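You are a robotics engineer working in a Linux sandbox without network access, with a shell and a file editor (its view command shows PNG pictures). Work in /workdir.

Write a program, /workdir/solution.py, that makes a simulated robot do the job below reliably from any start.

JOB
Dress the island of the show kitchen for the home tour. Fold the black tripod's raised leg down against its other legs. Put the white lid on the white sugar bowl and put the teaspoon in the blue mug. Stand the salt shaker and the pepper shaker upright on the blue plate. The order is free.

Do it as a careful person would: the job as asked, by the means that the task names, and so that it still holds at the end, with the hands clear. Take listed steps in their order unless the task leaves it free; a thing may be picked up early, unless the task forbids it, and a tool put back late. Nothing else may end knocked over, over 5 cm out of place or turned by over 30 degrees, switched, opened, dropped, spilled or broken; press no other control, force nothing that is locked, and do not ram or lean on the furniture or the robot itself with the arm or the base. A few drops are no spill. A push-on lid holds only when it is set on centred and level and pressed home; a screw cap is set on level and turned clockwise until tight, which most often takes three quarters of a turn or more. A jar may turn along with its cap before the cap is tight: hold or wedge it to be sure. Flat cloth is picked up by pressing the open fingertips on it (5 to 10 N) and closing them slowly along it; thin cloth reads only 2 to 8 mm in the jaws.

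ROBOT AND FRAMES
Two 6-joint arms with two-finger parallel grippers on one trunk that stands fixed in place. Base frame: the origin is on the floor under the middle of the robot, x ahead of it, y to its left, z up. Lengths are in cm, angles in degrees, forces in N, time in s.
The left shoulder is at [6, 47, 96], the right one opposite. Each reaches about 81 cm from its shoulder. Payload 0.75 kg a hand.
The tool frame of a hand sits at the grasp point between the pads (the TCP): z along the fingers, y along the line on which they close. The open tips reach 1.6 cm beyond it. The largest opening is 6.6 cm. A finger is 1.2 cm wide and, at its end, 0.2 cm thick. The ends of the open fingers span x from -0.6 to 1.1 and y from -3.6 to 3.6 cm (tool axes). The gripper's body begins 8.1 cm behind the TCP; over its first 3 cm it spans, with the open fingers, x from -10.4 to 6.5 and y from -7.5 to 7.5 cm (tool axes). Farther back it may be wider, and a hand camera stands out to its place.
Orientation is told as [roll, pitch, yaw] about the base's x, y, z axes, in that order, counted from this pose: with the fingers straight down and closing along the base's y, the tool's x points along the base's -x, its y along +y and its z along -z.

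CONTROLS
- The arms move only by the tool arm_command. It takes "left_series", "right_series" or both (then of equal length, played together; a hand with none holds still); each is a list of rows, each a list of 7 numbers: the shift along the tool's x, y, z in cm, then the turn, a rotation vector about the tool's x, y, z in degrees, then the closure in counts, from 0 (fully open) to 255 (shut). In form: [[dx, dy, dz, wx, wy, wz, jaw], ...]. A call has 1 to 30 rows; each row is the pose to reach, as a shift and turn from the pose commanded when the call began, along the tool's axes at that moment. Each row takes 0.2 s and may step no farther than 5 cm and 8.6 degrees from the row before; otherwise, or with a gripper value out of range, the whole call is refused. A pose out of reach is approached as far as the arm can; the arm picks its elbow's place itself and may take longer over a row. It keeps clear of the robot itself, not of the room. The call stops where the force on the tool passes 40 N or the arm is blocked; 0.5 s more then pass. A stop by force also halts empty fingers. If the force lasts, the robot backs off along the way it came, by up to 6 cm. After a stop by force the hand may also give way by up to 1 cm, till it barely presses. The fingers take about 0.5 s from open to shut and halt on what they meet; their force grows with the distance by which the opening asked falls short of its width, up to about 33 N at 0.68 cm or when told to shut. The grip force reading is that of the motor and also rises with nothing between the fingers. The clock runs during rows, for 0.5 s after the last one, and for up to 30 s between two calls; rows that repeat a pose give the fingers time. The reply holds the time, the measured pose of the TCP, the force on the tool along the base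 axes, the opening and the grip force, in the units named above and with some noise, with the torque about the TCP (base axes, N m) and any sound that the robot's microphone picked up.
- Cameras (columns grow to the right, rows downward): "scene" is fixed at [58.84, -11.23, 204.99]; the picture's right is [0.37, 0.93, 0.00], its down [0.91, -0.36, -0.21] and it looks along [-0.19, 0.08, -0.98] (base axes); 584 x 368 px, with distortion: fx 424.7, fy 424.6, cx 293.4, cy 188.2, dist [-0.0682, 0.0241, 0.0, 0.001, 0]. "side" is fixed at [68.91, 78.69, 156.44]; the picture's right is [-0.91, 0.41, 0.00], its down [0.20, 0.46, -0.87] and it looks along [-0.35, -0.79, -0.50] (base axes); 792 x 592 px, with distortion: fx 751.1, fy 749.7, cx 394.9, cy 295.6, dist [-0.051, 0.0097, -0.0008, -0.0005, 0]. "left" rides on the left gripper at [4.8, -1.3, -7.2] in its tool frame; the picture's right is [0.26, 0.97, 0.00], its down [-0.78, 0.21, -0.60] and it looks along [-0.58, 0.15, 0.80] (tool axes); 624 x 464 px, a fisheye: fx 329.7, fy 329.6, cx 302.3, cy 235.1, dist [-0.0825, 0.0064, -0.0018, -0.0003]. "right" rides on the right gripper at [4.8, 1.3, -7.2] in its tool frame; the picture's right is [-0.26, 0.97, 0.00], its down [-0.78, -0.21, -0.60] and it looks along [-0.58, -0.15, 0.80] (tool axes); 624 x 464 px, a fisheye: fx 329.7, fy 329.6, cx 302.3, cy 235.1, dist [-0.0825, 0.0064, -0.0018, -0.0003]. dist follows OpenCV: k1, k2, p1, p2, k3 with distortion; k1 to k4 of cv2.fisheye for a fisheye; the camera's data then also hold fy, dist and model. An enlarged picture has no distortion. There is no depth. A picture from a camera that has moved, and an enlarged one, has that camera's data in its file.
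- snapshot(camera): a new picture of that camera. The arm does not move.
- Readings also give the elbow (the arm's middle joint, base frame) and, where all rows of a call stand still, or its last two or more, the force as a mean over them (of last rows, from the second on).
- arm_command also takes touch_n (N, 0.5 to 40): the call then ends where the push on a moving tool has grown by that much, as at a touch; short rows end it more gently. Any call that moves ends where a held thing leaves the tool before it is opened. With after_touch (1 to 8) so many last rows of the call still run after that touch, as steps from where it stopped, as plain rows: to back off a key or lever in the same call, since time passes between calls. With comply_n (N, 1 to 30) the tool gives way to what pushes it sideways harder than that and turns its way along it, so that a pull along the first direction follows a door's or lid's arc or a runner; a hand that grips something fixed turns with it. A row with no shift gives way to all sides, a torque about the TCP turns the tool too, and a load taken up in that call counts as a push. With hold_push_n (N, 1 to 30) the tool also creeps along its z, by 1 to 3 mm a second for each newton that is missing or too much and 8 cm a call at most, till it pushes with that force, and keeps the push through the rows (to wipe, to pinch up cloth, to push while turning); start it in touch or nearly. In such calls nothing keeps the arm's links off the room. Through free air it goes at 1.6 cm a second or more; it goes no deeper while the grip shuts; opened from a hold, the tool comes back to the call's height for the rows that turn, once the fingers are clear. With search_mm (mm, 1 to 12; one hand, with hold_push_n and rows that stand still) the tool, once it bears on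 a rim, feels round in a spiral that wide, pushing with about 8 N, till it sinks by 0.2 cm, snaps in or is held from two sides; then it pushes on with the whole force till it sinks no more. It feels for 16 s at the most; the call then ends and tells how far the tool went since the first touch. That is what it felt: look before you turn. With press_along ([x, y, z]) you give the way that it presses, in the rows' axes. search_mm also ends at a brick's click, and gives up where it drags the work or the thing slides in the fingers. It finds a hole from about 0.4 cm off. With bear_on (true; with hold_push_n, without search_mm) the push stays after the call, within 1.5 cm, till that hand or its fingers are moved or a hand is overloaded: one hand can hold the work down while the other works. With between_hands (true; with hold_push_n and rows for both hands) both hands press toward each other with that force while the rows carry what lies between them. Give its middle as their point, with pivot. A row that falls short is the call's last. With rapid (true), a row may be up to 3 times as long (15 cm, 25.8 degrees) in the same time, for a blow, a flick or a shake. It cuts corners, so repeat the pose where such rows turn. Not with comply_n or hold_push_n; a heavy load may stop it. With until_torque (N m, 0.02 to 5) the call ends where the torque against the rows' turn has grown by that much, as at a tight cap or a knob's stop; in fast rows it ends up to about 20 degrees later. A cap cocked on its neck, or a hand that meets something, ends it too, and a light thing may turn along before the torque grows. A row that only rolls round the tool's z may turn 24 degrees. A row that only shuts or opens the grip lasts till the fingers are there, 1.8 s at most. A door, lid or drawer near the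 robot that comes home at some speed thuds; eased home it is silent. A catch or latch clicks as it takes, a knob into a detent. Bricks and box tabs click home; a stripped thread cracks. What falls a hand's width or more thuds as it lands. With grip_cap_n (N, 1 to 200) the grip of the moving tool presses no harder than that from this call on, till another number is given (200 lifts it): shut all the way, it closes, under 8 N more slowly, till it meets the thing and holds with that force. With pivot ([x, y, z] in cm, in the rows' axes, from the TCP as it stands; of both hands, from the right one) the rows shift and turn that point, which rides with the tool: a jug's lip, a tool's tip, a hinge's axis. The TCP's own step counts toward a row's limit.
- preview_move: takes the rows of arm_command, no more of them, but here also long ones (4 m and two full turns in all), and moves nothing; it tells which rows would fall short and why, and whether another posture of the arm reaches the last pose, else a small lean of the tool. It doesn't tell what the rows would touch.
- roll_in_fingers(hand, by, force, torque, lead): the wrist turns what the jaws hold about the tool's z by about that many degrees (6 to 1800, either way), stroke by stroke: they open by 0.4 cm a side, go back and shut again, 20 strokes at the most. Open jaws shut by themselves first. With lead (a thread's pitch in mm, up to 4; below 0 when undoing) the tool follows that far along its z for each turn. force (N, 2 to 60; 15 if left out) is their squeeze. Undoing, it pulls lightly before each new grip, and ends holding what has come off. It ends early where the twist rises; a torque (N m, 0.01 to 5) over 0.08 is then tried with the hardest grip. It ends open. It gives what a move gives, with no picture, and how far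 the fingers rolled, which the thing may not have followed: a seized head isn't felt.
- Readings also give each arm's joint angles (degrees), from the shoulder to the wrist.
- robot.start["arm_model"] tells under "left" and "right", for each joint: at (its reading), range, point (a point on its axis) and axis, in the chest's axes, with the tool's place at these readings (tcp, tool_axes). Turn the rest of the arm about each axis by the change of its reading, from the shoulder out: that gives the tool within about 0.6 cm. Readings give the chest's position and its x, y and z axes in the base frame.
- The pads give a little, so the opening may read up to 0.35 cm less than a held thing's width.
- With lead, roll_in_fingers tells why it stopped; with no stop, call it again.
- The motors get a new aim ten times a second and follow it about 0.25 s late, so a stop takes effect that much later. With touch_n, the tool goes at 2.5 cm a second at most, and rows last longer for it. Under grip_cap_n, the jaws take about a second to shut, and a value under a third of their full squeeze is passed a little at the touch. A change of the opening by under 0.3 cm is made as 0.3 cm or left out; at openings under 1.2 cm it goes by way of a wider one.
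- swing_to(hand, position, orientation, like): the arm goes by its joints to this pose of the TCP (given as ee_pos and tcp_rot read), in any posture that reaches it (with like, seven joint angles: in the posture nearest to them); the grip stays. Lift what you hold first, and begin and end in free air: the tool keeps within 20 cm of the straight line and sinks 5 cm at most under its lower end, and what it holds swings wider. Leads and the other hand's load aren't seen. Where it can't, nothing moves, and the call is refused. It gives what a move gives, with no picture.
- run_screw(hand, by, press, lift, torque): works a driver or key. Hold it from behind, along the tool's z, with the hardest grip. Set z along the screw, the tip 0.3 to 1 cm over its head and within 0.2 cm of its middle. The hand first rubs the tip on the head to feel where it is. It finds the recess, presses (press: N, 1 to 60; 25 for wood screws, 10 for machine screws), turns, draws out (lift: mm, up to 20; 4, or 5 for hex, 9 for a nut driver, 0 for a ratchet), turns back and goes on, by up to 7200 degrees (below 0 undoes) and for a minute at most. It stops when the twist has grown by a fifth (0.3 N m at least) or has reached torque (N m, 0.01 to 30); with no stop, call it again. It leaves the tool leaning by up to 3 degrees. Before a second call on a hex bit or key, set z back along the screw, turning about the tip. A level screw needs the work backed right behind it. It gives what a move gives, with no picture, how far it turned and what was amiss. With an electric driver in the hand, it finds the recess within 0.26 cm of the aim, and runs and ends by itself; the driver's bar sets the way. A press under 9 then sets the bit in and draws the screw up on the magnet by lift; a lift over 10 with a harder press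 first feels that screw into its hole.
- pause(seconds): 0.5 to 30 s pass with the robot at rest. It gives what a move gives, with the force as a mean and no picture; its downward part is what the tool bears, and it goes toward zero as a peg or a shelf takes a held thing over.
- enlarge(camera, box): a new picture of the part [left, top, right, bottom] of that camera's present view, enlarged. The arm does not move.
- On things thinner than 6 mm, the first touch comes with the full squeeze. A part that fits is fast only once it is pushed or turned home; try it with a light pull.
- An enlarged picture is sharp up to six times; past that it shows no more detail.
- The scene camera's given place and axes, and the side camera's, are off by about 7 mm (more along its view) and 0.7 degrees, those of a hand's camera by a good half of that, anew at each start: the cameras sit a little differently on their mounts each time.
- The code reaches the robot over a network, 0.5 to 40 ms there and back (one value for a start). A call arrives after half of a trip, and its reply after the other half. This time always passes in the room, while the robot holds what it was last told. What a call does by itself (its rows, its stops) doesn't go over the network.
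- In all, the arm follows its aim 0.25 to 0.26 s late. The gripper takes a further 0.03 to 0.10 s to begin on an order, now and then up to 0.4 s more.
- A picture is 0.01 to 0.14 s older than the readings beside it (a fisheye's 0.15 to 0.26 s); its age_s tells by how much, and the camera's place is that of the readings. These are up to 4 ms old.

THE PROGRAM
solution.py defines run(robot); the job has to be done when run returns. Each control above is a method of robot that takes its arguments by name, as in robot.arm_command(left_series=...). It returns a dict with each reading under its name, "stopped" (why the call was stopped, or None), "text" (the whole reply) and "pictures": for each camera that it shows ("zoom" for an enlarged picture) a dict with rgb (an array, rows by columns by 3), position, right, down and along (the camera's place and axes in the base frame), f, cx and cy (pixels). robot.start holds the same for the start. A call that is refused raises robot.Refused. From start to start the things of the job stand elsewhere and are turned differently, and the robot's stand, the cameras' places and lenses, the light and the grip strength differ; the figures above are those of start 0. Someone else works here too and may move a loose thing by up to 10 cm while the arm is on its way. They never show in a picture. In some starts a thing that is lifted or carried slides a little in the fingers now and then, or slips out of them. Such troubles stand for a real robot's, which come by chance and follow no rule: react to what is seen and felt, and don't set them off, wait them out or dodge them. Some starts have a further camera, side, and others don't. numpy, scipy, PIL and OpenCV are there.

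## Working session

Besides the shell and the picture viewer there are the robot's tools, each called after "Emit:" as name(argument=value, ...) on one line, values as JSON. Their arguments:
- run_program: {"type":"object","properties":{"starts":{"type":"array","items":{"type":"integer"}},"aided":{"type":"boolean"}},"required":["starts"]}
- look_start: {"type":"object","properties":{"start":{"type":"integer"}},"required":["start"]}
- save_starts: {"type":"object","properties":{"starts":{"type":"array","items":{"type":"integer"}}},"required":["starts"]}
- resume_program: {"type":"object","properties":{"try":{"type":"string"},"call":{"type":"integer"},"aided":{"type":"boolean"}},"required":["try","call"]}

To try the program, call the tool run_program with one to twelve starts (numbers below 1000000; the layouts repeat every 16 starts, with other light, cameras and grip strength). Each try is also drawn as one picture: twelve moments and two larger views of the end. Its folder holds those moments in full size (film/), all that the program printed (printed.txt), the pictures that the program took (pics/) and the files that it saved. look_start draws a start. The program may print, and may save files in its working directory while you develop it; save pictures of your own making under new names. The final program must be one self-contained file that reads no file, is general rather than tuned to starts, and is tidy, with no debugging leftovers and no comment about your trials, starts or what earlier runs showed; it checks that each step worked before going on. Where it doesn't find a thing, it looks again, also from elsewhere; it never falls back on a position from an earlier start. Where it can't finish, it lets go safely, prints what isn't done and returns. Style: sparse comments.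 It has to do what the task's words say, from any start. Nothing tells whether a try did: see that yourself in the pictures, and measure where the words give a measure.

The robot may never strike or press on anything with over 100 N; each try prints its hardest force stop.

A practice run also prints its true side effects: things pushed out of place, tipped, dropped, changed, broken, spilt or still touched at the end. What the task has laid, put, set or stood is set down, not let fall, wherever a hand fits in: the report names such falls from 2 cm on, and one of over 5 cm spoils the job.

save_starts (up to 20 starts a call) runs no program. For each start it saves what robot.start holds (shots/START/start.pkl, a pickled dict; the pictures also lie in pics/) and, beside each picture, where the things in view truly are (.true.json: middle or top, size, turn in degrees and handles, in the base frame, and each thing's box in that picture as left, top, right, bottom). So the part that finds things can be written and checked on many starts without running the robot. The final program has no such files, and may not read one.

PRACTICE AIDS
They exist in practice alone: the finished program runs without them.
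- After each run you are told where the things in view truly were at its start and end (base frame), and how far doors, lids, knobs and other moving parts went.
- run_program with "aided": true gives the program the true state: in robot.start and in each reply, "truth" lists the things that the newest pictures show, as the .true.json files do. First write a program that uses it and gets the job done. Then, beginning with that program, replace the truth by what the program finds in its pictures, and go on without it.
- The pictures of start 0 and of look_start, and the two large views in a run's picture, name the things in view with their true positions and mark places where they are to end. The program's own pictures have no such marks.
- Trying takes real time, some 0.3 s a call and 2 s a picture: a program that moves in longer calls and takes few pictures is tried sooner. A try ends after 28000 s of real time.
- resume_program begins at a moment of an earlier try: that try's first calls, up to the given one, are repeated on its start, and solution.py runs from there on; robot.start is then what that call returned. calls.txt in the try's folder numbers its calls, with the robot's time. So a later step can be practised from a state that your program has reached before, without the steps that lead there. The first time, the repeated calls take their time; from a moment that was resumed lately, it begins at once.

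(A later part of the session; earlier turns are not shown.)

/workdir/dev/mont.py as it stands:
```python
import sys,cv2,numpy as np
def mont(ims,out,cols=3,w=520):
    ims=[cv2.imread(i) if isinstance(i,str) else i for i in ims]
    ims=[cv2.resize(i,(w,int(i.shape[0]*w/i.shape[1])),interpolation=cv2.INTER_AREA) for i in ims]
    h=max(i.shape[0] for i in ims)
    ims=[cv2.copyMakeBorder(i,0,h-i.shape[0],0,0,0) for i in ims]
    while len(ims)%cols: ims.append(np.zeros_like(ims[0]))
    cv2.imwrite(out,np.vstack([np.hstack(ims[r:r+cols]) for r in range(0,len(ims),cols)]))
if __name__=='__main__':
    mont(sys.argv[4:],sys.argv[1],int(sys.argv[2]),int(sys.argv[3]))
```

```bash
cd /workdir; cat dev/src/60_job.py
```

```text
# ---------------------------------------------------------------- the job

# Tool position (left arm; mirrored for the right), turn from the arm's own direction, tilt and roll.
CALIBRATION_VIEWS = [(42, 25, 114, 0, 0, 0), (35, 35, 115, 30, 50, 0), (50, 35, 114, 75, 50, 0),
                     (35, 20, 114, 90, 40, -165), (35, 35, 115, 45, 50, -150), (55, 20, 115, 0, 50, 150),
                     (35, 35, 115, -45, 40, 150), (40, 5, 114, -30, 50, 0)]
SEARCH_VIEWS = [(38, 25, 128, 0, 35, -150), (46, 45, 124, 0, 35, -150), (54, 35, 120, 0, 35, -150),
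                (30, 35, 122, 0, 35, -150), (30, 15, 124, 0, 35, -150), (38, 5, 124, 0, 50, -150),
                (55, 20, 115, 0, 50, -150)]
OVER_EVERYTHING = Obstacles(floor=TOP + 17.5)
OVER_THE_THINGS = Obstacles(floor=TOP + 10)
HOLDERS = {"bowl": BOWL, "mug": MUG, "plate": PLATE}
AWKWARD = 14
RECOGNISED = 0.25
MOST_TRIES = 5


def parked(arm):
    return arm.joints_for(Pose(np.array([23, arm.outward * 64, 118.0]), hand_axes(arm.outward * 45, 0)))


def is_parked(arm):
    return norm(arm.pose.p - arm.true_pose(parked(arm)).p) < 3


def confirm(sights, name, shape, pose):
    """The pose of a thing that should still be about where it was found."""
    spread = [0.6, 0.6] if shape.round else [0.6, 0.6, 5]
    x, score = search(sights, shape, on_counter(pose), spread)
    if score < RECOGNISED or (np.abs(x) > 1.5 * np.array(spread)).any():
        raise Moved(f"the {name} is not where it was")
    return on_counter(pose)(x)


def lie_of(sights, cargo, found):
    """The pose of a thing on the counter; it lies the usual way up unless another fits clearly better."""
    poses = [found @ lie for lie in cargo.lies]
    scores = [search(sights, cargo.shape, on_counter(pose), [0.6, 0.6, 5])[1] for pose in poses]
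    return poses[np.argmax([scores[0] + 0.04, *scores[1:]])]


def perch_of(sights, cargo, found):
    """The pose of a thing that rests on another one, where it may be tipped."""
    def placing(x):
        return found.nudged(np.r_[x, 0])

    return placing(wide_search(sights, cargo.shape, placing, [1, 1, 0.7, 18, 18])[0])


def lies_folded(sights, tripod):
    """Whether the leg is seen folded, and no opening fits clearly better; the tripod may have shifted and rolled."""
    def score(opening):
        def placing(x):
            return on_counter(tripod)(x[:2]) @ leg_pose(opening, x[2])

        return search(sights, UPPER_LEG, placing, [0.5, 0.6, 8], tries=600)[1]

    return score(0) > max(RECOGNISED, *(score(opening) - 0.05 for opening in (5, 9, 14, 20)))


@dataclass
class Load:
    """What a hand holds, where it was taken from, and its pose in the tool's frame."""
    arm: Arm
    cargo: Cargo
    source: Pose
    held: Pose

    @property
    def pose(self):
        return self.arm.pose @ self.held

    def tool_for(self, pose):
        return pose @ self.held.inverse()

    def apart(self, one, other):
        return norm(one.apply(self.cargo.spine) - other.apply(self.cargo.spine)).max()

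    def gripped(self):
        return self.cargo.held_gaps[0] < self.arm.gap < self.cargo.held_gaps[1]

    def measure(self, close, overhead):
        """Fit how the thing sits in the fingers; it counts as having slid only if a small shift does not do."""
        tool, shape, slides = self.arm.pose, self.cargo.shape, np.array(self.cargo.slides)
        sights = [close, overhead] if overhead.shown(shape, self.pose) > 80 else [close]
        shift, settled = search(sights, shape, self.pose.shifted, [0.25] * 3, tries=600)
        if settled > RECOGNISED:
            self.held = tool.inverse() @ self.pose.shifted(shift)

        foot, head = self.held.apply(self.cargo.spine)
        along, closing = unit((head - foot) * [1, 0, 1]), np.array([0.0, 1, 0])
        axes = np.array([along, np.cross(closing, along), closing])
        pivot = foot + along * (([PAD_X, 0, 0.8] - foot) @ along)

        def placing(x):
            x = np.r_[x, np.zeros(6 - len(x))]
            change = Pose(pivot + x[[0, 1, 3]] @ axes, from_rotvec(x[[5, 4, 2]] @ axes))
            return tool @ change @ self.held.shifted(-pivot)

        sights = [close] if shape.round else sights
        best, to_beat = self.pose, max(fit_score(sights, shape, self.pose), RECOGNISED) + self.cargo.doubt
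        for x, _ in search(sights, shape, placing, 0.2 * slides), wide_search(sights, shape, placing, slides):
            pose = placing(refine(sights, shape, placing, np.r_[x, 0, 0, 0], [*2 * slides, 0.4, 6, 6]))
            if fit_score(sights, shape, pose) > to_beat:
                best, to_beat = pose, fit_score(sights, shape, pose)
        self.held = tool.inverse() @ best


class Job:
    def __init__(self, robot):
        self.robot = robot
        self.arms = [Arm(robot, side) for side in ("left", "right")]
        self.scene = View(robot.start["pictures"]["scene"])
        self.grain = self.empty_mouth = None
        self.things, self.obstacles = Things(), OVER_EVERYTHING
        self.witnessed, self.vain_searches = set(), 0

    # ------------------------------------------------------------ looking

    def tour(self, arm, views):
        """Stop at each of these views that the arm can reach, high over the counter."""
        for x, y, z, turn, tilt, roll in views:
            place = np.array([x, y * arm.outward, z], float)
            azimuth = heading(place - arm.shoulder) - turn * arm.outward
            q = arm.joints_for(Pose(place, hand_axes(azimuth, tilt, roll * arm.outward)))
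            path = q is not None and route(arm, arm.read, q, OVER_EVERYTHING, hand_points(FULL_GAP))
            if path:
                with reported():
                    arm.hurry(path)
                    yield
        self.park(arm)

    def calibrate(self):
        for arm in self.arms:
            self.park(arm)
        for enough in (6, 5):
            mosaic = overhead_mosaic(self.robot)
            pictures = [[arm.picture() for _ in self.tour(arm, CALIBRATION_VIEWS)] for arm in self.arms]
            self.scene.pose = calibrate(self.arms, mosaic, pictures)
            self.grain = GrainMap(mosaic.placed(self.scene.pose))
            if all(len(arm.sightings) >= enough for arm in self.arms):
                return
        raise Trouble("the hand cameras cannot be located over the counter")

    def overview(self):
        survey = Survey(overhead_mosaic(self.robot).placed(self.scene.pose))
        return find_things(survey, self.witnessed, self.empty_mouth)

    def survey(self):
        """Find the things from above; for any that are missing, look again and then from the hands."""
        for arm in self.arms:
            self.park(arm)
        self.things = self.overview()
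        if not self.things.complete():
            self.things = self.overview()
        if not self.things.complete() and self.vain_searches < 2:
            self.search_from_hands()
            self.vain_searches += not self.things.complete()
        self.obstacles = self.things.obstacles()

    def search_from_hands(self):
        for arm in self.arms:
            for _ in self.tour(arm, (view for view in SEARCH_VIEWS if not self.things.complete())):
                with reported():
                    close = self.close_up(arm)
                    close.view.rgb = close.view.rgb * (close.hidden == 0)[..., None]
                    survey = Survey(close.view)
                    for shape, pose in self.things.bodies():
                        survey.claim(shape, pose)
                    self.things.add_missing(find_things(survey, self.witnessed))

    def glance(self, arm, point):
        """The edges in an enlarged overhead picture round a point, without the hand."""
        size = np.array(self.scene.rgb.shape[1::-1])
        span = size * 0.07 * self.scene.focal[0] / (self.scene.pose.p[2] - TOP)
        corner = np.clip(self.scene.project(point) - span / 2, 0, size - 1 - span)
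        picture = self.robot.enlarge(camera="scene", box=np.r_[corner, corner + span].tolist())["pictures"]["zoom"]
        return Edges(View(picture).placed(self.scene.pose)).without(HAND_PARTS + finger_parts(arm.gap), arm.pose)

    def close_up(self, arm):
        return Edges(arm.look(self.grain)).without(finger_parts(arm.gap), arm.pose)

    def watch(self, load):
        """Check the grip and measure the load; returns the pictures with the load masked."""
        if not load.gripped():
            if load.arm.gap < 0.3 and load.cargo is not SPOON_CARGO:  # a spoon that has turned flat reads as little
                load.arm.load = None
            raise Trouble(f"the {load.cargo.name} has slipped in the fingers")
        sights = [self.close_up(load.arm), self.glance(load.arm, load.pose.p)]
        load.measure(*sights)
        return [edges.without(load.cargo.shape.parts, load.pose) for edges in sights]

    # ------------------------------------------------------------ getting clear

    @staticmethod
    def rise(arm, floor, outline):
        """Lift the hand till the outline is over this height, or as far as the arm can."""
        needed = floor + 1 - arm.pose.apply(outline)[:, 2].min()
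        for share in (1, 0.6, 0.3):
            q = raised(arm, arm.read, share * needed)
            path = q is not None and straight_path(arm, arm.read, q)
            if path and needed > 0.5:
                return arm.follow(path)

    def park(self, arm):
        """Take a hand out of the overhead camera's view."""
        obstacles, hand = self.obstacles + OVER_THE_THINGS, hand_points(round(arm.gap, 1))
        for _ in range(3):
            with reported():
                if not is_parked(arm):
                    self.rise(arm, obstacles.floor, hand)
                    if path := route(arm, arm.read, parked(arm), obstacles, hand, 3.0):
                        arm.hurry(path)
                    else:
                        self.rise(arm, OVER_EVERYTHING.floor, hand)
                if not arm.aim_known or not is_parked(arm):
                    arm.swing(parked(arm))
                return

    @staticmethod
    def withdraw(arm):
        """Back the fingers out along their own line, as far as the arm can."""
        for distance in (STAND_OFF, 3.0, 1.5):
            if arm.joints_for(backed(arm.pose, distance)) is not None:
                return arm.move(backed(arm.pose, distance), step=0.8)

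    def recover(self):
        """Set down what is held and get the hands out from among the things."""
        for arm in self.arms:
            for action in (self.put_back, self.put_back, self.lower_and_let_go, self.lower_and_let_go, self.let_go):
                if arm.load:
                    with reported():
                        action(arm.load)
            if not is_parked(arm):
                with reported():
                    self.withdraw(arm)

    def put_back(self, load):
        self.deliver(load, laid_down(load.cargo, free_places(load.cargo, load.source, self.things)))

    def lower_and_let_go(self, load):
        arm = load.arm
        drop = self.obstacles.drop(arm.pose.apply(laden(load.cargo, load.held.inverse())))
        arm.move(arm.pose.shifted(-max(drop - 0.2, 0) * UP), step=0.5, learn=False)
        self.let_go(load)

    # ------------------------------------------------------------ the steps

    def fold_leg(self):
        arm, axes, path = plan_fold(self.arms, self.things)
        arm.open_to(0)
        arm.hurry(path)
        tripod = self.things.tripod
        tripod = confirm([self.glance(arm, tripod.apply([6, 0, 3]))], "tripod", TRIPOD, tripod)
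        widest = min(self.things.opening + 8, WIDEST_OPENING)
        arm.move(pressing(tripod, widest, axes), within=0.2)
        tripod = confirm([self.glance(arm, tripod.apply([6, 0, 3]))], "tripod", TRIPOD, tripod)
        arc = [arm.joints_for(pressing(tripod, opening, axes)) for opening in np.linspace(widest, 0, 24)]
        if any(q is None for q in arc):
            raise Trouble("the tripod's leg is out of reach")
        arm.follow(arc, learn=False)
        arm.move(pressing(tripod, 0, axes, beyond=0.5), step=0.3, learn=False)
        arm.move(pressing(tripod, 15, axes), learn=False)
        self.withdraw(arm)
        if not lies_folded([self.close_up(arm), self.glance(arm, tripod.apply([-8, 0, 4]))], tripod):
            raise Trouble("the leg is not all the way down")
        self.witnessed.add("leg")

    def take(self, cargo, plan):
        """Close in on a thing, looking again at each stage, then grasp and lift it."""
        arm, found = plan.arm, plan.pick.thing
        arm.open_to(cargo.wide)
        arm.hurry(plan.approach)
        sights = [self.close_up(arm), self.glance(arm, found.p)]
        tool, perched = found @ plan.grip, found.p[2] > TOP + 0.1
        thing = (perch_of if perched else lie_of)(sights, cargo, found)
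        grip = thing.inverse() @ (Pose(thing.apply(plan.grip.p), tool.R) if perched else tool)
        thing = confirm(sights, cargo.name, cargo.shape, thing)
        for distance, step, within in ((1.4, 1.0, 0.2), (0, 0.4, 0.12)):
            arm.move(backed(thing @ grip, distance), step, within)
            thing = confirm([self.close_up(arm)], cargo.name, cargo.shape, thing)
        for deeper in (0, 0.3):
            tool = (thing @ grip).shifted(-deeper * UP)
            if deeper or norm(tool.p - arm.pose.p) > 0.3:
                arm.move(tool, step=0.4, within=0.15, learn=not deeper)
            arm.open_to(cargo.width + 0.6, rows=4)
            load = Load(arm, cargo, plan.source, arm.pose.inverse() @ thing)
            with reported():
                arm.open_to(0)
            if load.gripped():
                arm.load, self.obstacles = load, self.things.obstacles(plan.source)
                arm.move(arm.pose.shifted(LIFT * UP), step=0.6)
                self.watch(load)
                return load
            arm.open_to(cargo.wide, rows=3)
            thing = confirm([self.close_up(arm)], cargo.name, cargo.shape, thing)
        raise Trouble(f"the fingers missed the {cargo.name}")

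    def holder_shift(self, sights, name):
        """How far the thing that takes the load has shifted since the survey."""
        before = getattr(self.things, name)
        shift = confirm(sights, name, HOLDERS[name], before).p - before.p
        return shift if norm(shift) > 0.15 else np.zeros(3)

    def set_down(self, load, goal, place):
        """Lower a load from above its place in stages; tells whether it has come to rest there."""
        arm, planned, target = load.arm, load.held, place
        for height in (goal.near, 0):
            sights = self.watch(load)
            if load.apart(load.held, planned) > 0.6:
                return False
            if goal.holder:
                target = place.shifted(self.holder_shift(sights, goal.holder))
            arm.move(load.tool_for(goal.above(target, max(height, goal.near))), within=0.3 * load.cargo.slack)
        arm.move(load.tool_for(target).shifted(-0.1 * UP), step=max(0.25, goal.near / 15), learn=False)
        sights = self.watch(load)
        if goal.holder:
            target = place.shifted(self.holder_shift(sights, goal.holder))
        return load.apart(load.pose, target) < load.cargo.slack

    def deliver(self, load, goal):
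        """Carry a load to a goal and set it down; when it slides in the fingers, the way is planned anew."""
        arm = load.arm
        for _ in range(5):
            place, path = plan_delivery(arm, load.cargo, load.held.inverse(), goal, self.obstacles)
            arm.follow(path)
            over = arm.pose
            try:
                if self.set_down(load, goal, place.thing):
                    return self.let_go(load)
            finally:
                if arm.load and norm(over.p - arm.pose.p) > 0.5:
                    arm.move(Pose(over.p, arm.pose.R), step=0.6)
        raise Trouble(f"the {load.cargo.name} does not come to rest")

    def let_go(self, load):
        arm, cargo = load.arm, load.cargo
        self.obstacles += Obstacles.around(cargo.shape, load.pose)
        arm.open_to(max(arm.gap, 0.9) + 0.5)
        arm.load = None
        arm.open_to(cargo.loose, rows=2)
        self.withdraw(arm)

    def find_again(self, load, name):
        """Look for a holder that has been moved, if need be with the hand taken back out of the view."""
        arm, things = load.arm, self.things
        seen = self.overview()
        if getattr(seen, name) is None:
            height = HOLDERS[name].points[:, 2].max()
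            goal = laid_down(load.cargo, free_places(load.cargo, load.source, things), hover=height + 2)
            obstacles = self.obstacles + Obstacles(floor=TOP + height)
            arm.follow(plan_delivery(arm, load.cargo, load.held.inverse(), goal, obstacles)[1])
            seen = self.overview()
        if getattr(seen, name) is None:
            raise Trouble(f"the {name} is not to be seen")
        things.shakers = [shaker for shaker in things.shakers if shaker is load.source or not things.on_plate(shaker)]
        things.shakers += [shaker for shaker in seen.shakers
                           if seen.on_plate(shaker) and norm((shaker.p - load.pose.p)[:2]) > 2 * SHAKER_RADIUS]
        setattr(things, name, getattr(seen, name))
        self.obstacles = things.obstacles(load.source)

    def carry(self, cargo, sources, aim):
        goal = aim(self.arms, self.things)
        plan = plan_transfer(self.arms, cargo, sources, goal, self.things)
        if plan is None or plan.cost > AWKWARD:
            staged = plan_staging(self.arms, cargo, sources[0], goal, self.things)
            plan = staged if staged and (plan is None or staged.cost < plan.cost - 3) else plan
        if plan is None:
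            raise Trouble(f"no safe way found to carry the {cargo.name}")
        self.witnessed.discard(cargo.name)
        load = self.take(cargo, plan)
        try:
            self.deliver(load, plan.goal)
        except Moved:
            self.find_again(load, goal.holder)
            self.deliver(load, aim(self.arms, self.things))
        if plan.goal is goal:
            self.witnessed.add(cargo.name)

    def place_lid(self):
        self.carry(LID_CARGO, [self.things.lid], on_bowl)

    def place_spoon(self):
        self.empty_mouth = self.things.mouth
        self.carry(SPOON_CARGO, [self.things.spoon], in_mug)

    def stand_shaker_up(self):
        self.carry(TOPPLED_CARGO, self.things.toppled[:1], stood_up)

    def place_shaker(self):
        self.carry(SHAKER_CARGO, self.things.loose_shakers(), on_plate)

    def open_steps(self):
        """Each step that is not done yet, with its action if the things for it have been found."""
        things = self.things
        standing = len(things.shakers) - len(things.loose_shakers())
        in_sight = things.plate and things.loose_shakers() and len(things.shakers + things.toppled) == 2
        steps = [("fold the tripod's leg", things.folded, things.tripod, self.fold_leg),
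                 ("put the lid on the bowl", things.covered, things.lid and things.bowl, self.place_lid),
                 ("put the teaspoon in the mug", things.filled, things.spoon and things.mug, self.place_spoon),
                 ("stand a toppled shaker up", not things.toppled, True, self.stand_shaker_up),
                 ("stand the first shaker on the plate", standing > 0, in_sight, self.place_shaker),
                 ("stand the second shaker on the plate", standing > 1, in_sight, self.place_shaker)]
        return {name: action if ready else None for name, done, ready, action in steps if not done}

    def work(self):
        for arm in self.arms:
            arm.swing(parked(arm))
        self.calibrate()
        tries = collections.Counter()
        while True:
            self.survey()
            steps = self.open_steps()
            name = next((name for name, action in steps.items() if action and tries[name] < MOST_TRIES), None)
            if name is None:
                return
            tries[name] += 1
            try:
                steps[name]()
            except MISHAPS as mishap:
                print(f"Trying to {name}: {mishap}")
                self.recover()
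                if tries[name] == 3:
                    self.calibrate()


def run(robot):
    job = Job(robot)
    with reported():
        job.work()
    undone = job.open_steps()
    print("Not done: " + "; ".join(undone) if undone else "The island is dressed.")
```

```bash
cd /workdir; cat dev/src/50_plan.py; cat dev/src/30_route.py
```

```text
# ---------------------------------------------------------------- planning

STAND_OFF, LIFT = 5.0, 1.8
PAD_X = 0.3
YAWS = range(0, 360, 15)


def grip_at(point, axes, depth):
    """The tool's pose, in a thing's frame, that has this point on the pads at tool z = depth."""
    return Pose(point - axes @ [PAD_X, 0, depth], axes)


def spoon_grip(lean, roll):
    """The handle's edges pinched with the fingertips, which lean toward the spoon's bowl."""
    height = 0.55 * math.sin(math.radians(abs(lean))) - 0.04
    return grip_at(np.array([-3.2, 0, height]), hand_axes(0, lean, roll), 1.6)


def overturned(shape, slope):
    axes = rot_y(slope) @ rot_x(180)
    return Pose(-(shape.points @ axes[2]).min() * UP, axes)


@dataclass
class Cargo:
    """A kind of thing to carry."""
    name: str
    shape: Shape
    spine: list  # two points on its long axis
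    width: float
    held_gaps: tuple  # the least and the most that the fingers read while they hold it
    wide: float  # the openings to take it and to leave it
    loose: float
    slides: tuple  # how far it may slide along and across its spine, and pivot
    doubt: float  # by how much a fit must improve to show that it has
    slack: float  # how far from its place it may be let go
    grips: list  # (tool pose in its frame, cost) pairs
    lies: tuple = (Pose(np.zeros(3)),)  # the ways in which it can rest, the usual one first


LID_CARGO = Cargo(
    "lid", LID, [(0, 0, 0), (0, 0, 4)], width=1.9, held_gaps=(0.7, 2.4), wide=4.6, loose=3.6,
    slides=(0.7, 0.9, 25), doubt=0.17, slack=0.35,
    grips=[(grip_at(KNOB_HEIGHT * UP, hand_axes(0, tilt), 0.75), ((tilt - 45) / 18) ** 2)
           for tilt in (15, 30, 45, 54, 60, 64)])
SPOON_CARGO = Cargo(
    "teaspoon", SPOON, [(7, 0, 0.7), (-3.2, 0, 0.45)], width=0.8, held_gaps=(0.3, 1.2), wide=3.2, loose=2.4,
    slides=(2.5, 0.4, 30), doubt=0.2, slack=1.5,
    grips=[(spoon_grip(lean, roll), ((lean - 28) / 35) ** 2)
           for lean in (-35, -20, 0, 24, 35, 46) for roll in (0, 180)],
    lies=(Pose(np.zeros(3)), overturned(SPOON, 4.4)))
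SHAKER_CARGO = Cargo(
    "shaker", SHAKER, [(0, 0, 0), (0, 0, 5)], width=3.9, held_gaps=(2.5, 4.5), wide=FULL_GAP, loose=5.6,
    slides=(2.8, 0.9, 20), doubt=0.1, slack=0.7,
    grips=[(grip_at(height * UP, hand_axes(0, tilt), 0.3), ((tilt - 50) / 18) ** 2 + 1.5 * (height - 4))
           for height in (4.0, 4.8) for tilt in (32, 44, 54, 61, 67)])
TOPPLED_CARGO = replace(
    SHAKER_CARGO, shape=TOPPLED, spine=ON_ITS_SIDE.apply(SHAKER_CARGO.spine), wide=5.4,
    grips=[(grip_at(ON_ITS_SIDE.apply(4.2 * UP), hand_axes(180, lean, roll), 0.6), ((lean - 35) / 35) ** 2)
           for lean in (-45, -25, 0, 24, 34, 45, 56) for roll in (0, 180)])


@dataclass
class Goal:
    """Where a thing may go, as (pose, cost) pairs, and what it goes onto.

    It arrives hover away, pauses near away, and comes down halfway between upright and its stem.
    """
    places: list
    hover: float = LIFT
    near: float = 1.1
    holder: str = None
    stem: tuple = (0, 0, 0)

    def above(self, place, height):
        return place.shifted(height * unit(UP + place.R @ self.stem))


def upright_places(spot, cost=0.0):
    return [(Pose(spot, rot_z(yaw)), cost) for yaw in YAWS]


def on_bowl(arms, things):
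    """Level, or tipped a little for the sake of reach."""
    level = upright_places(things.bowl.p + LID_SEAT * UP)
    return Goal(level + [(pose @ Pose(0.25 * UP, rot_y(-4)), 1.0) for pose, _ in level], hover=2.4, holder="bowl")


def in_mug(arms, things):
    """Bowl end just over the mug's floor, handle leaning toward the rim."""
    places = []
    for lean, short in itertools.product((-22, -12, 12, 22), (0.4, 1.0)):
        points = SPOON.points @ rot_y(90 - lean).T
        height = MUG_FLOOR + short - points[:, 2].min()
        at_rim = points[np.abs(points[:, 2] + height - MUG_RIM).argmin(), 0]
        rest = Pose(np.array([-np.sign(lean) * (MUG_MOUTH - 1.6) - at_rim, 0, height]), rot_y(90 - lean))
        places += [(Pose(things.mug.p, rot_z(yaw)) @ rest, 0.5 * (abs(lean) < 20) + 4 * (short - 0.4)) for yaw in YAWS]
    return Goal(places, hover=11.0, near=9.5, holder="mug", stem=(-1, 0, 0))


def on_plate(arms, things):
    """Clear of a shaker that is on the plate already, or else leaving room for the second one opposite."""
    spots = [things.plate.p + rot_z(yaw) @ [2.9, 0, PLATE_FLOOR] for yaw in range(0, 360, 30)]
    standing = [shaker for shaker in things.shakers if things.on_plate(shaker)]
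    places = []
    for spot, opposite in zip(spots, np.roll(spots, len(spots) // 2, 0)):
        if not standing:
            taken = things.obstacles(*things.shakers) + Obstacles.around(SHAKER, Pose(spot))
            goal = Goal(upright_places(opposite))
            later = [cost + stance.cost for arm, (grip, cost) in itertools.product(arms, SHAKER_CARGO.grips[1:5])
                     for stance in stances(arm, grip, goal, SHAKER_CARGO.loose, taken, keep=1)]
            places += upright_places(spot, min(later, default=50))
        elif min(norm((spot - other.p)[:2]) for other in standing) > 2 * SHAKER_RADIUS + 0.9:
            places += upright_places(spot)
    return Goal(places, hover=4.0, holder="plate")


def free_places(cargo, source, things):
    """Poses on the bare counter round where a thing was found, and rather farther from the edge."""
    obstacles, outline = things.obstacles(source), cargo.shape.points[::7]
    edge = min(source.apply(outline)[:, 0].min(), things.mug.p[0] - 10 if things.mug else np.inf)
    places = []
    for x, y in itertools.product((-14, -7, 0, 4, 9), range(-16, 17, 4)):
        for yaw in range(0, 360, 30):
            pose = Pose(np.r_[source.p[:2] + (x, y), TOP + 0.2], rot_z(heading(source.R[:, 0]) + yaw))
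            points = pose.apply(outline)
            inland = points[:, 0].min() - edge
            if inland > -0.3 and obstacles.clearance(points, floor=False) > 1.5:
                places.append((pose, math.hypot(x, y) / 12 + max(2 - inland, 0)))
    return places


def stood_up(arms, things):
    places = free_places(TOPPLED_CARGO, things.toppled[0], things)
    return Goal([(pose @ ON_ITS_SIDE.inverse(), cost) for pose, cost in places])


def laid_down(cargo, places, **details):
    return Goal([(pose @ lie, cost) for pose, cost in places for lie in cargo.lies], **details)


def backed(tool, by=STAND_OFF):
    return tool.shifted(-by * tool.R[:, 2])


def strain(q):
    """Grows as the arm stretches, the wrist straightens, or a joint nears its limit."""
    excess = [(57 - q[2]) / 9, (28 - q[4]) / 6, (q[4] - 112) / 6, (abs(q[3]) - 115) / 20, (abs(q[5]) - 145) / 15]
    return np.square(np.maximum(excess, 0)).sum() + 0.3 * (q[3] / 90) ** 2 if q[2] > 34 else np.inf


def crowding(clearance, wanted=2.0, least=0.35):
    return 4 * (max(wanted - clearance, 0) / (wanted - least)) ** 2 if clearance > least else np.inf


@dataclass
class Stance:
    """A way to have the hand at a thing: the joints there, backed off, and above."""
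    cost: float
    thing: Pose
    joints: list


def stances(arm, grip, goal, gap, obstacles, keep=6):
    """The best stances with this grip on a thing at any of the goal's places."""
    hand, found = hand_points(gap), []
    for pose, cost in goal.places:
        tool = pose @ grip
        q = arm.joints_for(tool)
        if q is not None and strain(q) < np.inf:
            joints = [q, arm.joints_for(backed(tool)), arm.joints_for(goal.above(pose, goal.hover) @ grip)]
            if all(other is not None and np.abs(other - q).max() < 50 for other in joints):
                found.append(Stance(cost + max(map(strain, joints)), pose, joints))
    best = []
    for stance in sorted(found, key=lambda stance: stance.cost):
        if len(best) >= keep and stance.cost > best[keep - 1].cost:
            break
        heights = (stance.thing @ grip).apply(hand)[:, 2] - TOP
        clearance = min(obstacles.clearance(swept_points(arm, q, hand), floor=False) for q in stance.joints)
        stance.cost += crowding(clearance) + crowding(heights[hand[:, 2] < -3].min(), wanted=1.5, least=0.5)
        stance.cost += crowding(heights.min(), wanted=-0.1, least=-0.25)
        best = sorted(best + [stance], key=lambda stance: stance.cost)
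    return [stance for stance in best[:keep] if stance.cost < np.inf]


def laden(cargo, grip):
    """The outline of the hand with a thing in it."""
    return np.r_[hand_points(cargo.width), grip.inverse().apply(cargo.shape.points[::5])]


def wrist_turn(start, end):
    return (np.abs(start - end)[3:].max() / 120) ** 2


def carry_route(arm, cargo, grip, start, end, obstacles):
    """Low over the bare counter, and over things with room for the cargo to slide in the fingers."""
    return route(arm, start, end, obstacles.taller(1.0), laden(cargo, grip), level=cargo.shape.round)


@dataclass
class Transfer:
    cost: float
    arm: Arm
    source: Pose
    grip: Pose
    pick: Stance
    place: Stance
    goal: Goal
    approach: list = None


def picks_of(arm, cargo, grip, source, obstacles, keep=6):
    turns = [(source @ Pose(np.zeros(3), rot_z(yaw)), 0) for yaw in (YAWS if cargo.shape.round else [0])]
    return stances(arm, grip, Goal(turns), cargo.wide, obstacles, keep)


def plan_transfer(arms, cargo, sources, goal, things):
    """The cheapest way to take one of the sources to the goal, or None."""
    options = []
    for source in sources:
        others = things.obstacles(source)
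        for arm, (grip, cost) in itertools.product(arms, cargo.grips):
            picks = picks_of(arm, cargo, grip, source, others)
            ends = stances(arm, grip, goal, cargo.loose, others, keep=12) if picks else []
            options += [Transfer(cost + pick.cost + place.cost + wrist_turn(pick.joints[2], place.joints[2]),
                                 arm, source, grip, pick, place, goal) for pick in picks for place in ends]
    for option in sorted(options, key=lambda option: option.cost)[:150]:
        arm, pick, others = option.arm, option.pick, things.obstacles(option.source)
        if carry_route(arm, cargo, option.grip, pick.joints[2], option.place.joints[2], others):
            option.approach = route(arm, arm.read, pick.joints[1], things.obstacles(), hand_points(cargo.wide), 4.0)
            if option.approach:
                return option
    return None


def plan_staging(arms, cargo, source, goal, things):
    """A way to lay a thing elsewhere on the counter, from where it is easy to take it to the goal."""
    others = things.obstacles(source)
    finishes = [(arm, grip, cost + end.cost) for arm, (grip, cost) in itertools.product(arms, cargo.grips)
                for end in stances(arm, grip, goal, cargo.loose, others, keep=1)]
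    places = []
    for pose, cost in free_places(cargo, source, things):
        onward = [rest + pick.cost for arm, grip, rest in finishes
                  for pick in stances(arm, grip, Goal([(pose, 0)]), cargo.wide, others)]
        if onward:
            places.append((pose, cost + min(onward)))
    return plan_transfer(arms, cargo, [source], laid_down(cargo, places), things)


def plan_delivery(arm, cargo, grip, goal, obstacles):
    """A stance at the goal for what the hand holds, and the way there."""
    ends = stances(arm, grip, goal, cargo.loose, obstacles, keep=25)
    for place in sorted(ends, key=lambda place: place.cost + wrist_turn(arm.read, place.joints[2])):
        path = carry_route(arm, cargo, grip, arm.read, place.joints[2], obstacles)
        if path:
            return place, path
    raise Trouble(f"no safe way found to set the {cargo.name} down")


PRESS_LEVER = 8.0
WIDEST_OPENING = 56


def pressing(tripod, opening, axes, beyond=0.0):
    """The tool's pose with the shut fingertips on the upper leg's back, or this far beyond it."""
    leg = tripod @ leg_pose(opening)
    tips = np.concatenate([part[:4] for part in finger_parts(0) if part[0, 2] > 1.5]) @ axes.T
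    lead = tips.mean(0) + leg.R[:, 2] * ((tips - tips.mean(0)) @ leg.R[:, 2]).min()
    return Pose(leg.apply([-PRESS_LEVER, 0, LEG_BACK - beyond]) - lead, axes)


def plan_fold(arms, things):
    """An arm, tool axes with which it can press the leg all the way down, and the way there."""
    tripod, hand, options = things.tripod, hand_points(0), []
    others = things.obstacles(tripod)
    openings = (min(things.opening + 8, WIDEST_OPENING), things.opening / 2, 0)
    for arm, yaw, tilt, roll in itertools.product(arms, YAWS, (0, 15, 30, 42), (0, 180)):
        axes = hand_axes(yaw, tilt, roll)
        joints = [arm.joints_for(pressing(tripod, opening, axes)) for opening in openings]
        if any(q is None for q in joints) or np.ptp(joints, axis=0).max() > 60:
            continue
        slant = max(angle_between(-axes[:, 2], (tripod @ leg_pose(opening)).R[:, 2]) for opening in openings)
        cost = max(map(strain, joints)) + (slant / 45) ** 2
        for q, opening in zip(joints, openings):
            leg = Obstacles.around(LEG, tripod @ leg_pose(opening))
            cost += crowding(others.clearance(swept_points(arm, q, hand)))
            cost += crowding(leg.clearance(swept_points(arm, q, hand[hand[:, 2] < -3])), least=0)
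        options.append((cost, arm, axes))
    for cost, arm, axes in sorted(options, key=lambda option: option[0])[:20]:
        entry = arm.joints_for(backed(pressing(tripod, openings[0], axes), 3))
        path = cost < np.inf and entry is not None and route(arm, arm.read, entry, things.obstacles(), hand, 4.0)
        if path:
            return arm, axes, path
    raise Trouble("no safe way found to the tripod's leg")


# ---------------------------------------------------------------- keeping clear

# Cross-sections of a finger: tool z, lowest and highest x, inner and outer y beyond half the gap.
FINGER = np.array([[1.6, -0.25, 0.85, 0.0, 0.25], [0.0, -0.9, 1.25, 0.1, 0.8], [-2.0, -1.6, 1.7, 0.25, 1.75],
                   [-4.0, -2.35, 2.6, 0.4, 2.5], [-5.5, -2.75, 2.75, 0.5, 2.65], [-7.0, -2.1, 2.1, 0.5, 2.65]])


def box_points(*ranges, spacing=1.5):
    axes = [np.linspace(low, high, math.ceil((high - low) / spacing) + 1) for low, high in ranges]
    points = np.array(list(itertools.product(*axes)))
    return points[(points[..., None] == np.array(ranges)).any((1, 2))]


HAND_PARTS = [box_points((-2.2, 2.2), (-7.5, 7.5), (-10.5, -8.1), spacing=2.2),
              box_points((-3.4, 3.4), (-2.6, 2.6), (-22, -10), spacing=2.6),
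              box_points((-11, -5), (-2.5, 2.5), (-14, -9), spacing=2.5),
              box_points((4.2, 6.4), (-2.3, 2.3), (-8.8, -7.0), spacing=2.3)]


def finger_parts(gap):
    depths = np.r_[1.6, 0.8, np.arange(0, -7.1, -1)]
    sections = list(zip(depths, *(np.interp(-depths, -FINGER[:, 0], FINGER[:, k]) for k in range(1, 5))))
    parts = []
    for side in (-1, 1):
        rings = [[[x, side * (gap / 2 + y), z] for x in (x0, x1) for y in (y0, y1)] for z, x0, x1, y0, y1 in sections]
        parts += [np.array(a + b) for a, b in zip(rings, rings[1:])]
    return parts


@functools.lru_cache
def hand_points(gap):
    return np.unique(np.concatenate(HAND_PARTS + finger_parts(gap)), axis=0)


class Obstacles:
    """Upright posts (x, y, radius, top) on a level floor."""

    def __init__(self, posts=(), floor=TOP):
        self.posts, self.floor = np.reshape(posts, (-1, 4)), floor

    def __add__(self, other):
        return Obstacles(np.r_[self.posts, other.posts], max(self.floor, other.floor))

    @classmethod
    def around(cls, shape, pose):
        parts = [pose.apply(part) for layer in shape.layers for part in layer] + list(map(pose.apply, shape.unseen))
        middles = [(part.min(0) + part.max(0))[:2] / 2 for part in parts]
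        return cls([[*c, norm(part[:, :2] - c).max(), part[:, 2].max()] for c, part in zip(middles, parts)])

    def taller(self, by):
        return Obstacles(self.posts + [0, 0, 0, by], self.floor)

    def drop(self, points):
        """How far the points can sink before one of them meets something."""
        beside, above = self.gaps(points)
        return above[beside < 0].min(initial=points[:, 2].min() - self.floor)

    def gaps(self, points):
        """How far each point is beside, and above, each post."""
        return cdist(points[:, :2], self.posts[:, :2]) - self.posts[:, 2], points[:, 2:] - self.posts[:, 3]

    def clearance(self, points, floor=True):
        beside, above = self.gaps(points)
        apart = np.hypot(np.maximum(beside, 0), np.maximum(above, 0)) + np.minimum(np.maximum(beside, above), 0)
        return apart.min(initial=points[:, 2].min() - self.floor if floor else np.inf)

    def rise_needed(self, points, margin):
        beside, above = self.gaps(points)
        return (margin - above)[beside < margin].max(initial=max(self.floor + margin - points[:, 2].min(), 0))


def swept_points(arm, q, outline):
    """The outline that rides with the tool, and the underside of the forearm."""
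    _, joints, axes = arm.chain(q)
    forearm = np.linspace(joints[2], joints[3], 9)[:, None] + 2.5 * np.outer((-1, 0, 1), axes[2]) - 3.5 * UP
    return np.r_[arm.true_pose(q).apply(outline), forearm.reshape(-1, 3)]


def joint_path(arm, start, end):
    count = math.ceil(max(np.abs(end - start).max() / 6, norm(arm.true_pose(end).p - arm.true_pose(start).p) / 2, 1))
    return list(np.linspace(start, end, count + 1)[1:])


def straight_path(arm, start, end):
    a, b = arm.true_pose(start), arm.true_pose(end)
    count = math.ceil(max(norm(b.p - a.p) / 1.5, norm(to_rotvec(b.R @ a.R.T)) / 4, 1))
    path = [arm.joints_for(a.towards(b, (k + 1) / count)) for k in range(count - 1)] + [end]
    smooth = all(q is not None for q in path) and np.abs(np.diff([start] + path, axis=0)).max() < 25
    return path if smooth else None


def raised(arm, q, rise):
    """Joints that hold the tool this much higher, drawn in or tipped up where needed."""
    if rise < 0.05:
        return q
    pose = arm.true_pose(q)
    out = unit((pose.p - arm.shoulder) * [1, 1, 0])
    for tip, back in itertools.product((0, 5, 10, 20, 35, -10), (0, 1, 2, 4, 7)):
        higher = arm.joints_for(pose.nudged(np.r_[UP * rise - back * out, tip * np.cross(out, UP)]))
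        if higher is not None and higher[2] > min(q[2], STRETCHED) - 8 and np.abs(higher - q).max() < 90:
            return higher
    return None


def route(arm, start, end, obstacles, outline, margin=1.8, level=False):
    """A way between two joint vectors that rises only as far as it must; with level, in a straight line."""
    way = (straight_path if level else joint_path)(arm, start, end)
    if way is None:
        return None
    way = [start] + way
    clouds = [swept_points(arm, q, outline) for q in way]
    ends = [min(margin, obstacles.clearance(clouds[k])) for k in (0, -1)]
    travel = np.r_[0, np.cumsum(norm(np.diff(clouds, axis=0)).max(1))]
    margins = np.minimum(margin, np.minimum(ends[0] + 0.4 * travel, ends[1] + 0.4 * (travel[-1] - travel)))
    for extra in (-0.1, 0.8, 2.0):
        rises = np.array([obstacles.rise_needed(cloud, m + extra) for cloud, m in zip(clouds, margins)])
        rises = (ndimage.maximum_filter1d(rises, 3) - 0.8 * np.abs(travel - travel[:, None])).max(1)
        stops = [start] + [raised(arm, q, rise) for q, rise in zip(way, rises)] + [end]
        if any(q is None for q in stops):
            return None
        path = [q for a, b in zip(stops, stops[1:]) for q in straight_path(arm, a, b) or joint_path(arm, a, b)]
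        if min(obstacles.clearance(swept_points(arm, q, outline)) for q in path) > min(*ends, 0.7 * margin) - 0.2:
            return path
    return None
```

```bash
cd /workdir; R=runs/022_start7; python dev/mont.py dev/m.png 4 480 $R/v051.jpg $R/v052.jpg $R/v053.jpg $R/v054.jpg $R/v055.jpg $R/v056.jpg $R/v057.jpg $R/v058.jpg $R/v059.jpg $R/v060.jpg $R/s046.jpg $R/s061.jpg; awk '$0 ~ /^ *14[0-4][0-9]\//' $R/log.txt | cut -c1-220; head -3 $R/calls.txt
```

```text
1401/ 669   held shaker #51,52 [0.5 0. ] -> [0.75 0.  ] moved [ 0.05 -0.07  0.02] turn 0.0 at [43.15 27.1  93.01] axis [0.01 0.01 1.  ] gap 3.77
1402/ 669 DELIVER [63.98 32.23 92.1 ] 1.9 19
1412/ 677    follow l 19 at [ 63.93  32.14 100.4 ] err [-0.11 -0.18  0.12] q [-29  39  58  55  73 -87] F [-1 -2  6] gap 3.15
1421/ 677   held shaker #53,54 [0.17 0.  ] -> [0.42 0.  ] moved [-0.55 -0.49 -2.55] turn 4.4 at [63.35 31.56 93.65] axis [0.05 0.05 1.  ] gap 3.15
1421/ 677   SET_DOWN False apart 1.80
1421/ 677 DELIVER [63.98 32.23 92.1 ] 0.8 4
1427/ 681    follow l 4 at [ 64.29  32.52 103.17] err [0.06 0.07 0.3 ] q [-29  38  57  59  74 -86] F [12 -6 -5] gap 3.15
1434/ 681   held shaker #55,56 [0.31 0.  ] -> [0.79 0.  ] moved [ 0.1   0.31 -1.95] turn 1.7 at [64.16 32.6  94.43] axis [ 0.   -0.03  1.  ] gap 3.15
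1434/ 681   SET_DOWN False apart 2.36
1434/ 681 DELIVER [63.98 27.21 92.1 ] 0.8 6
1439/ 685    follow l 6 at [ 64.25  27.34 104.14] err [ 0.09  0.   -0.68] q [-32  34  61  55  63 -80] F [ 6 -3  4] gap 3.15
1446/ 685   held shaker #57,58 [0.72 0.  ] -> [0.75 0.  ] moved [ 0.02  0.03 -0.02] turn 0.0 at [64.02 27.26 95.4 ] axis [ 0.01 -0.    1.  ] gap 3.15
1447/ 685   confirm FAILED plate #59,60 [ 0.11 -0.04]
1 1.7 s swing_to
2 3.3 s swing_to
3 3.4 s snapshot
```

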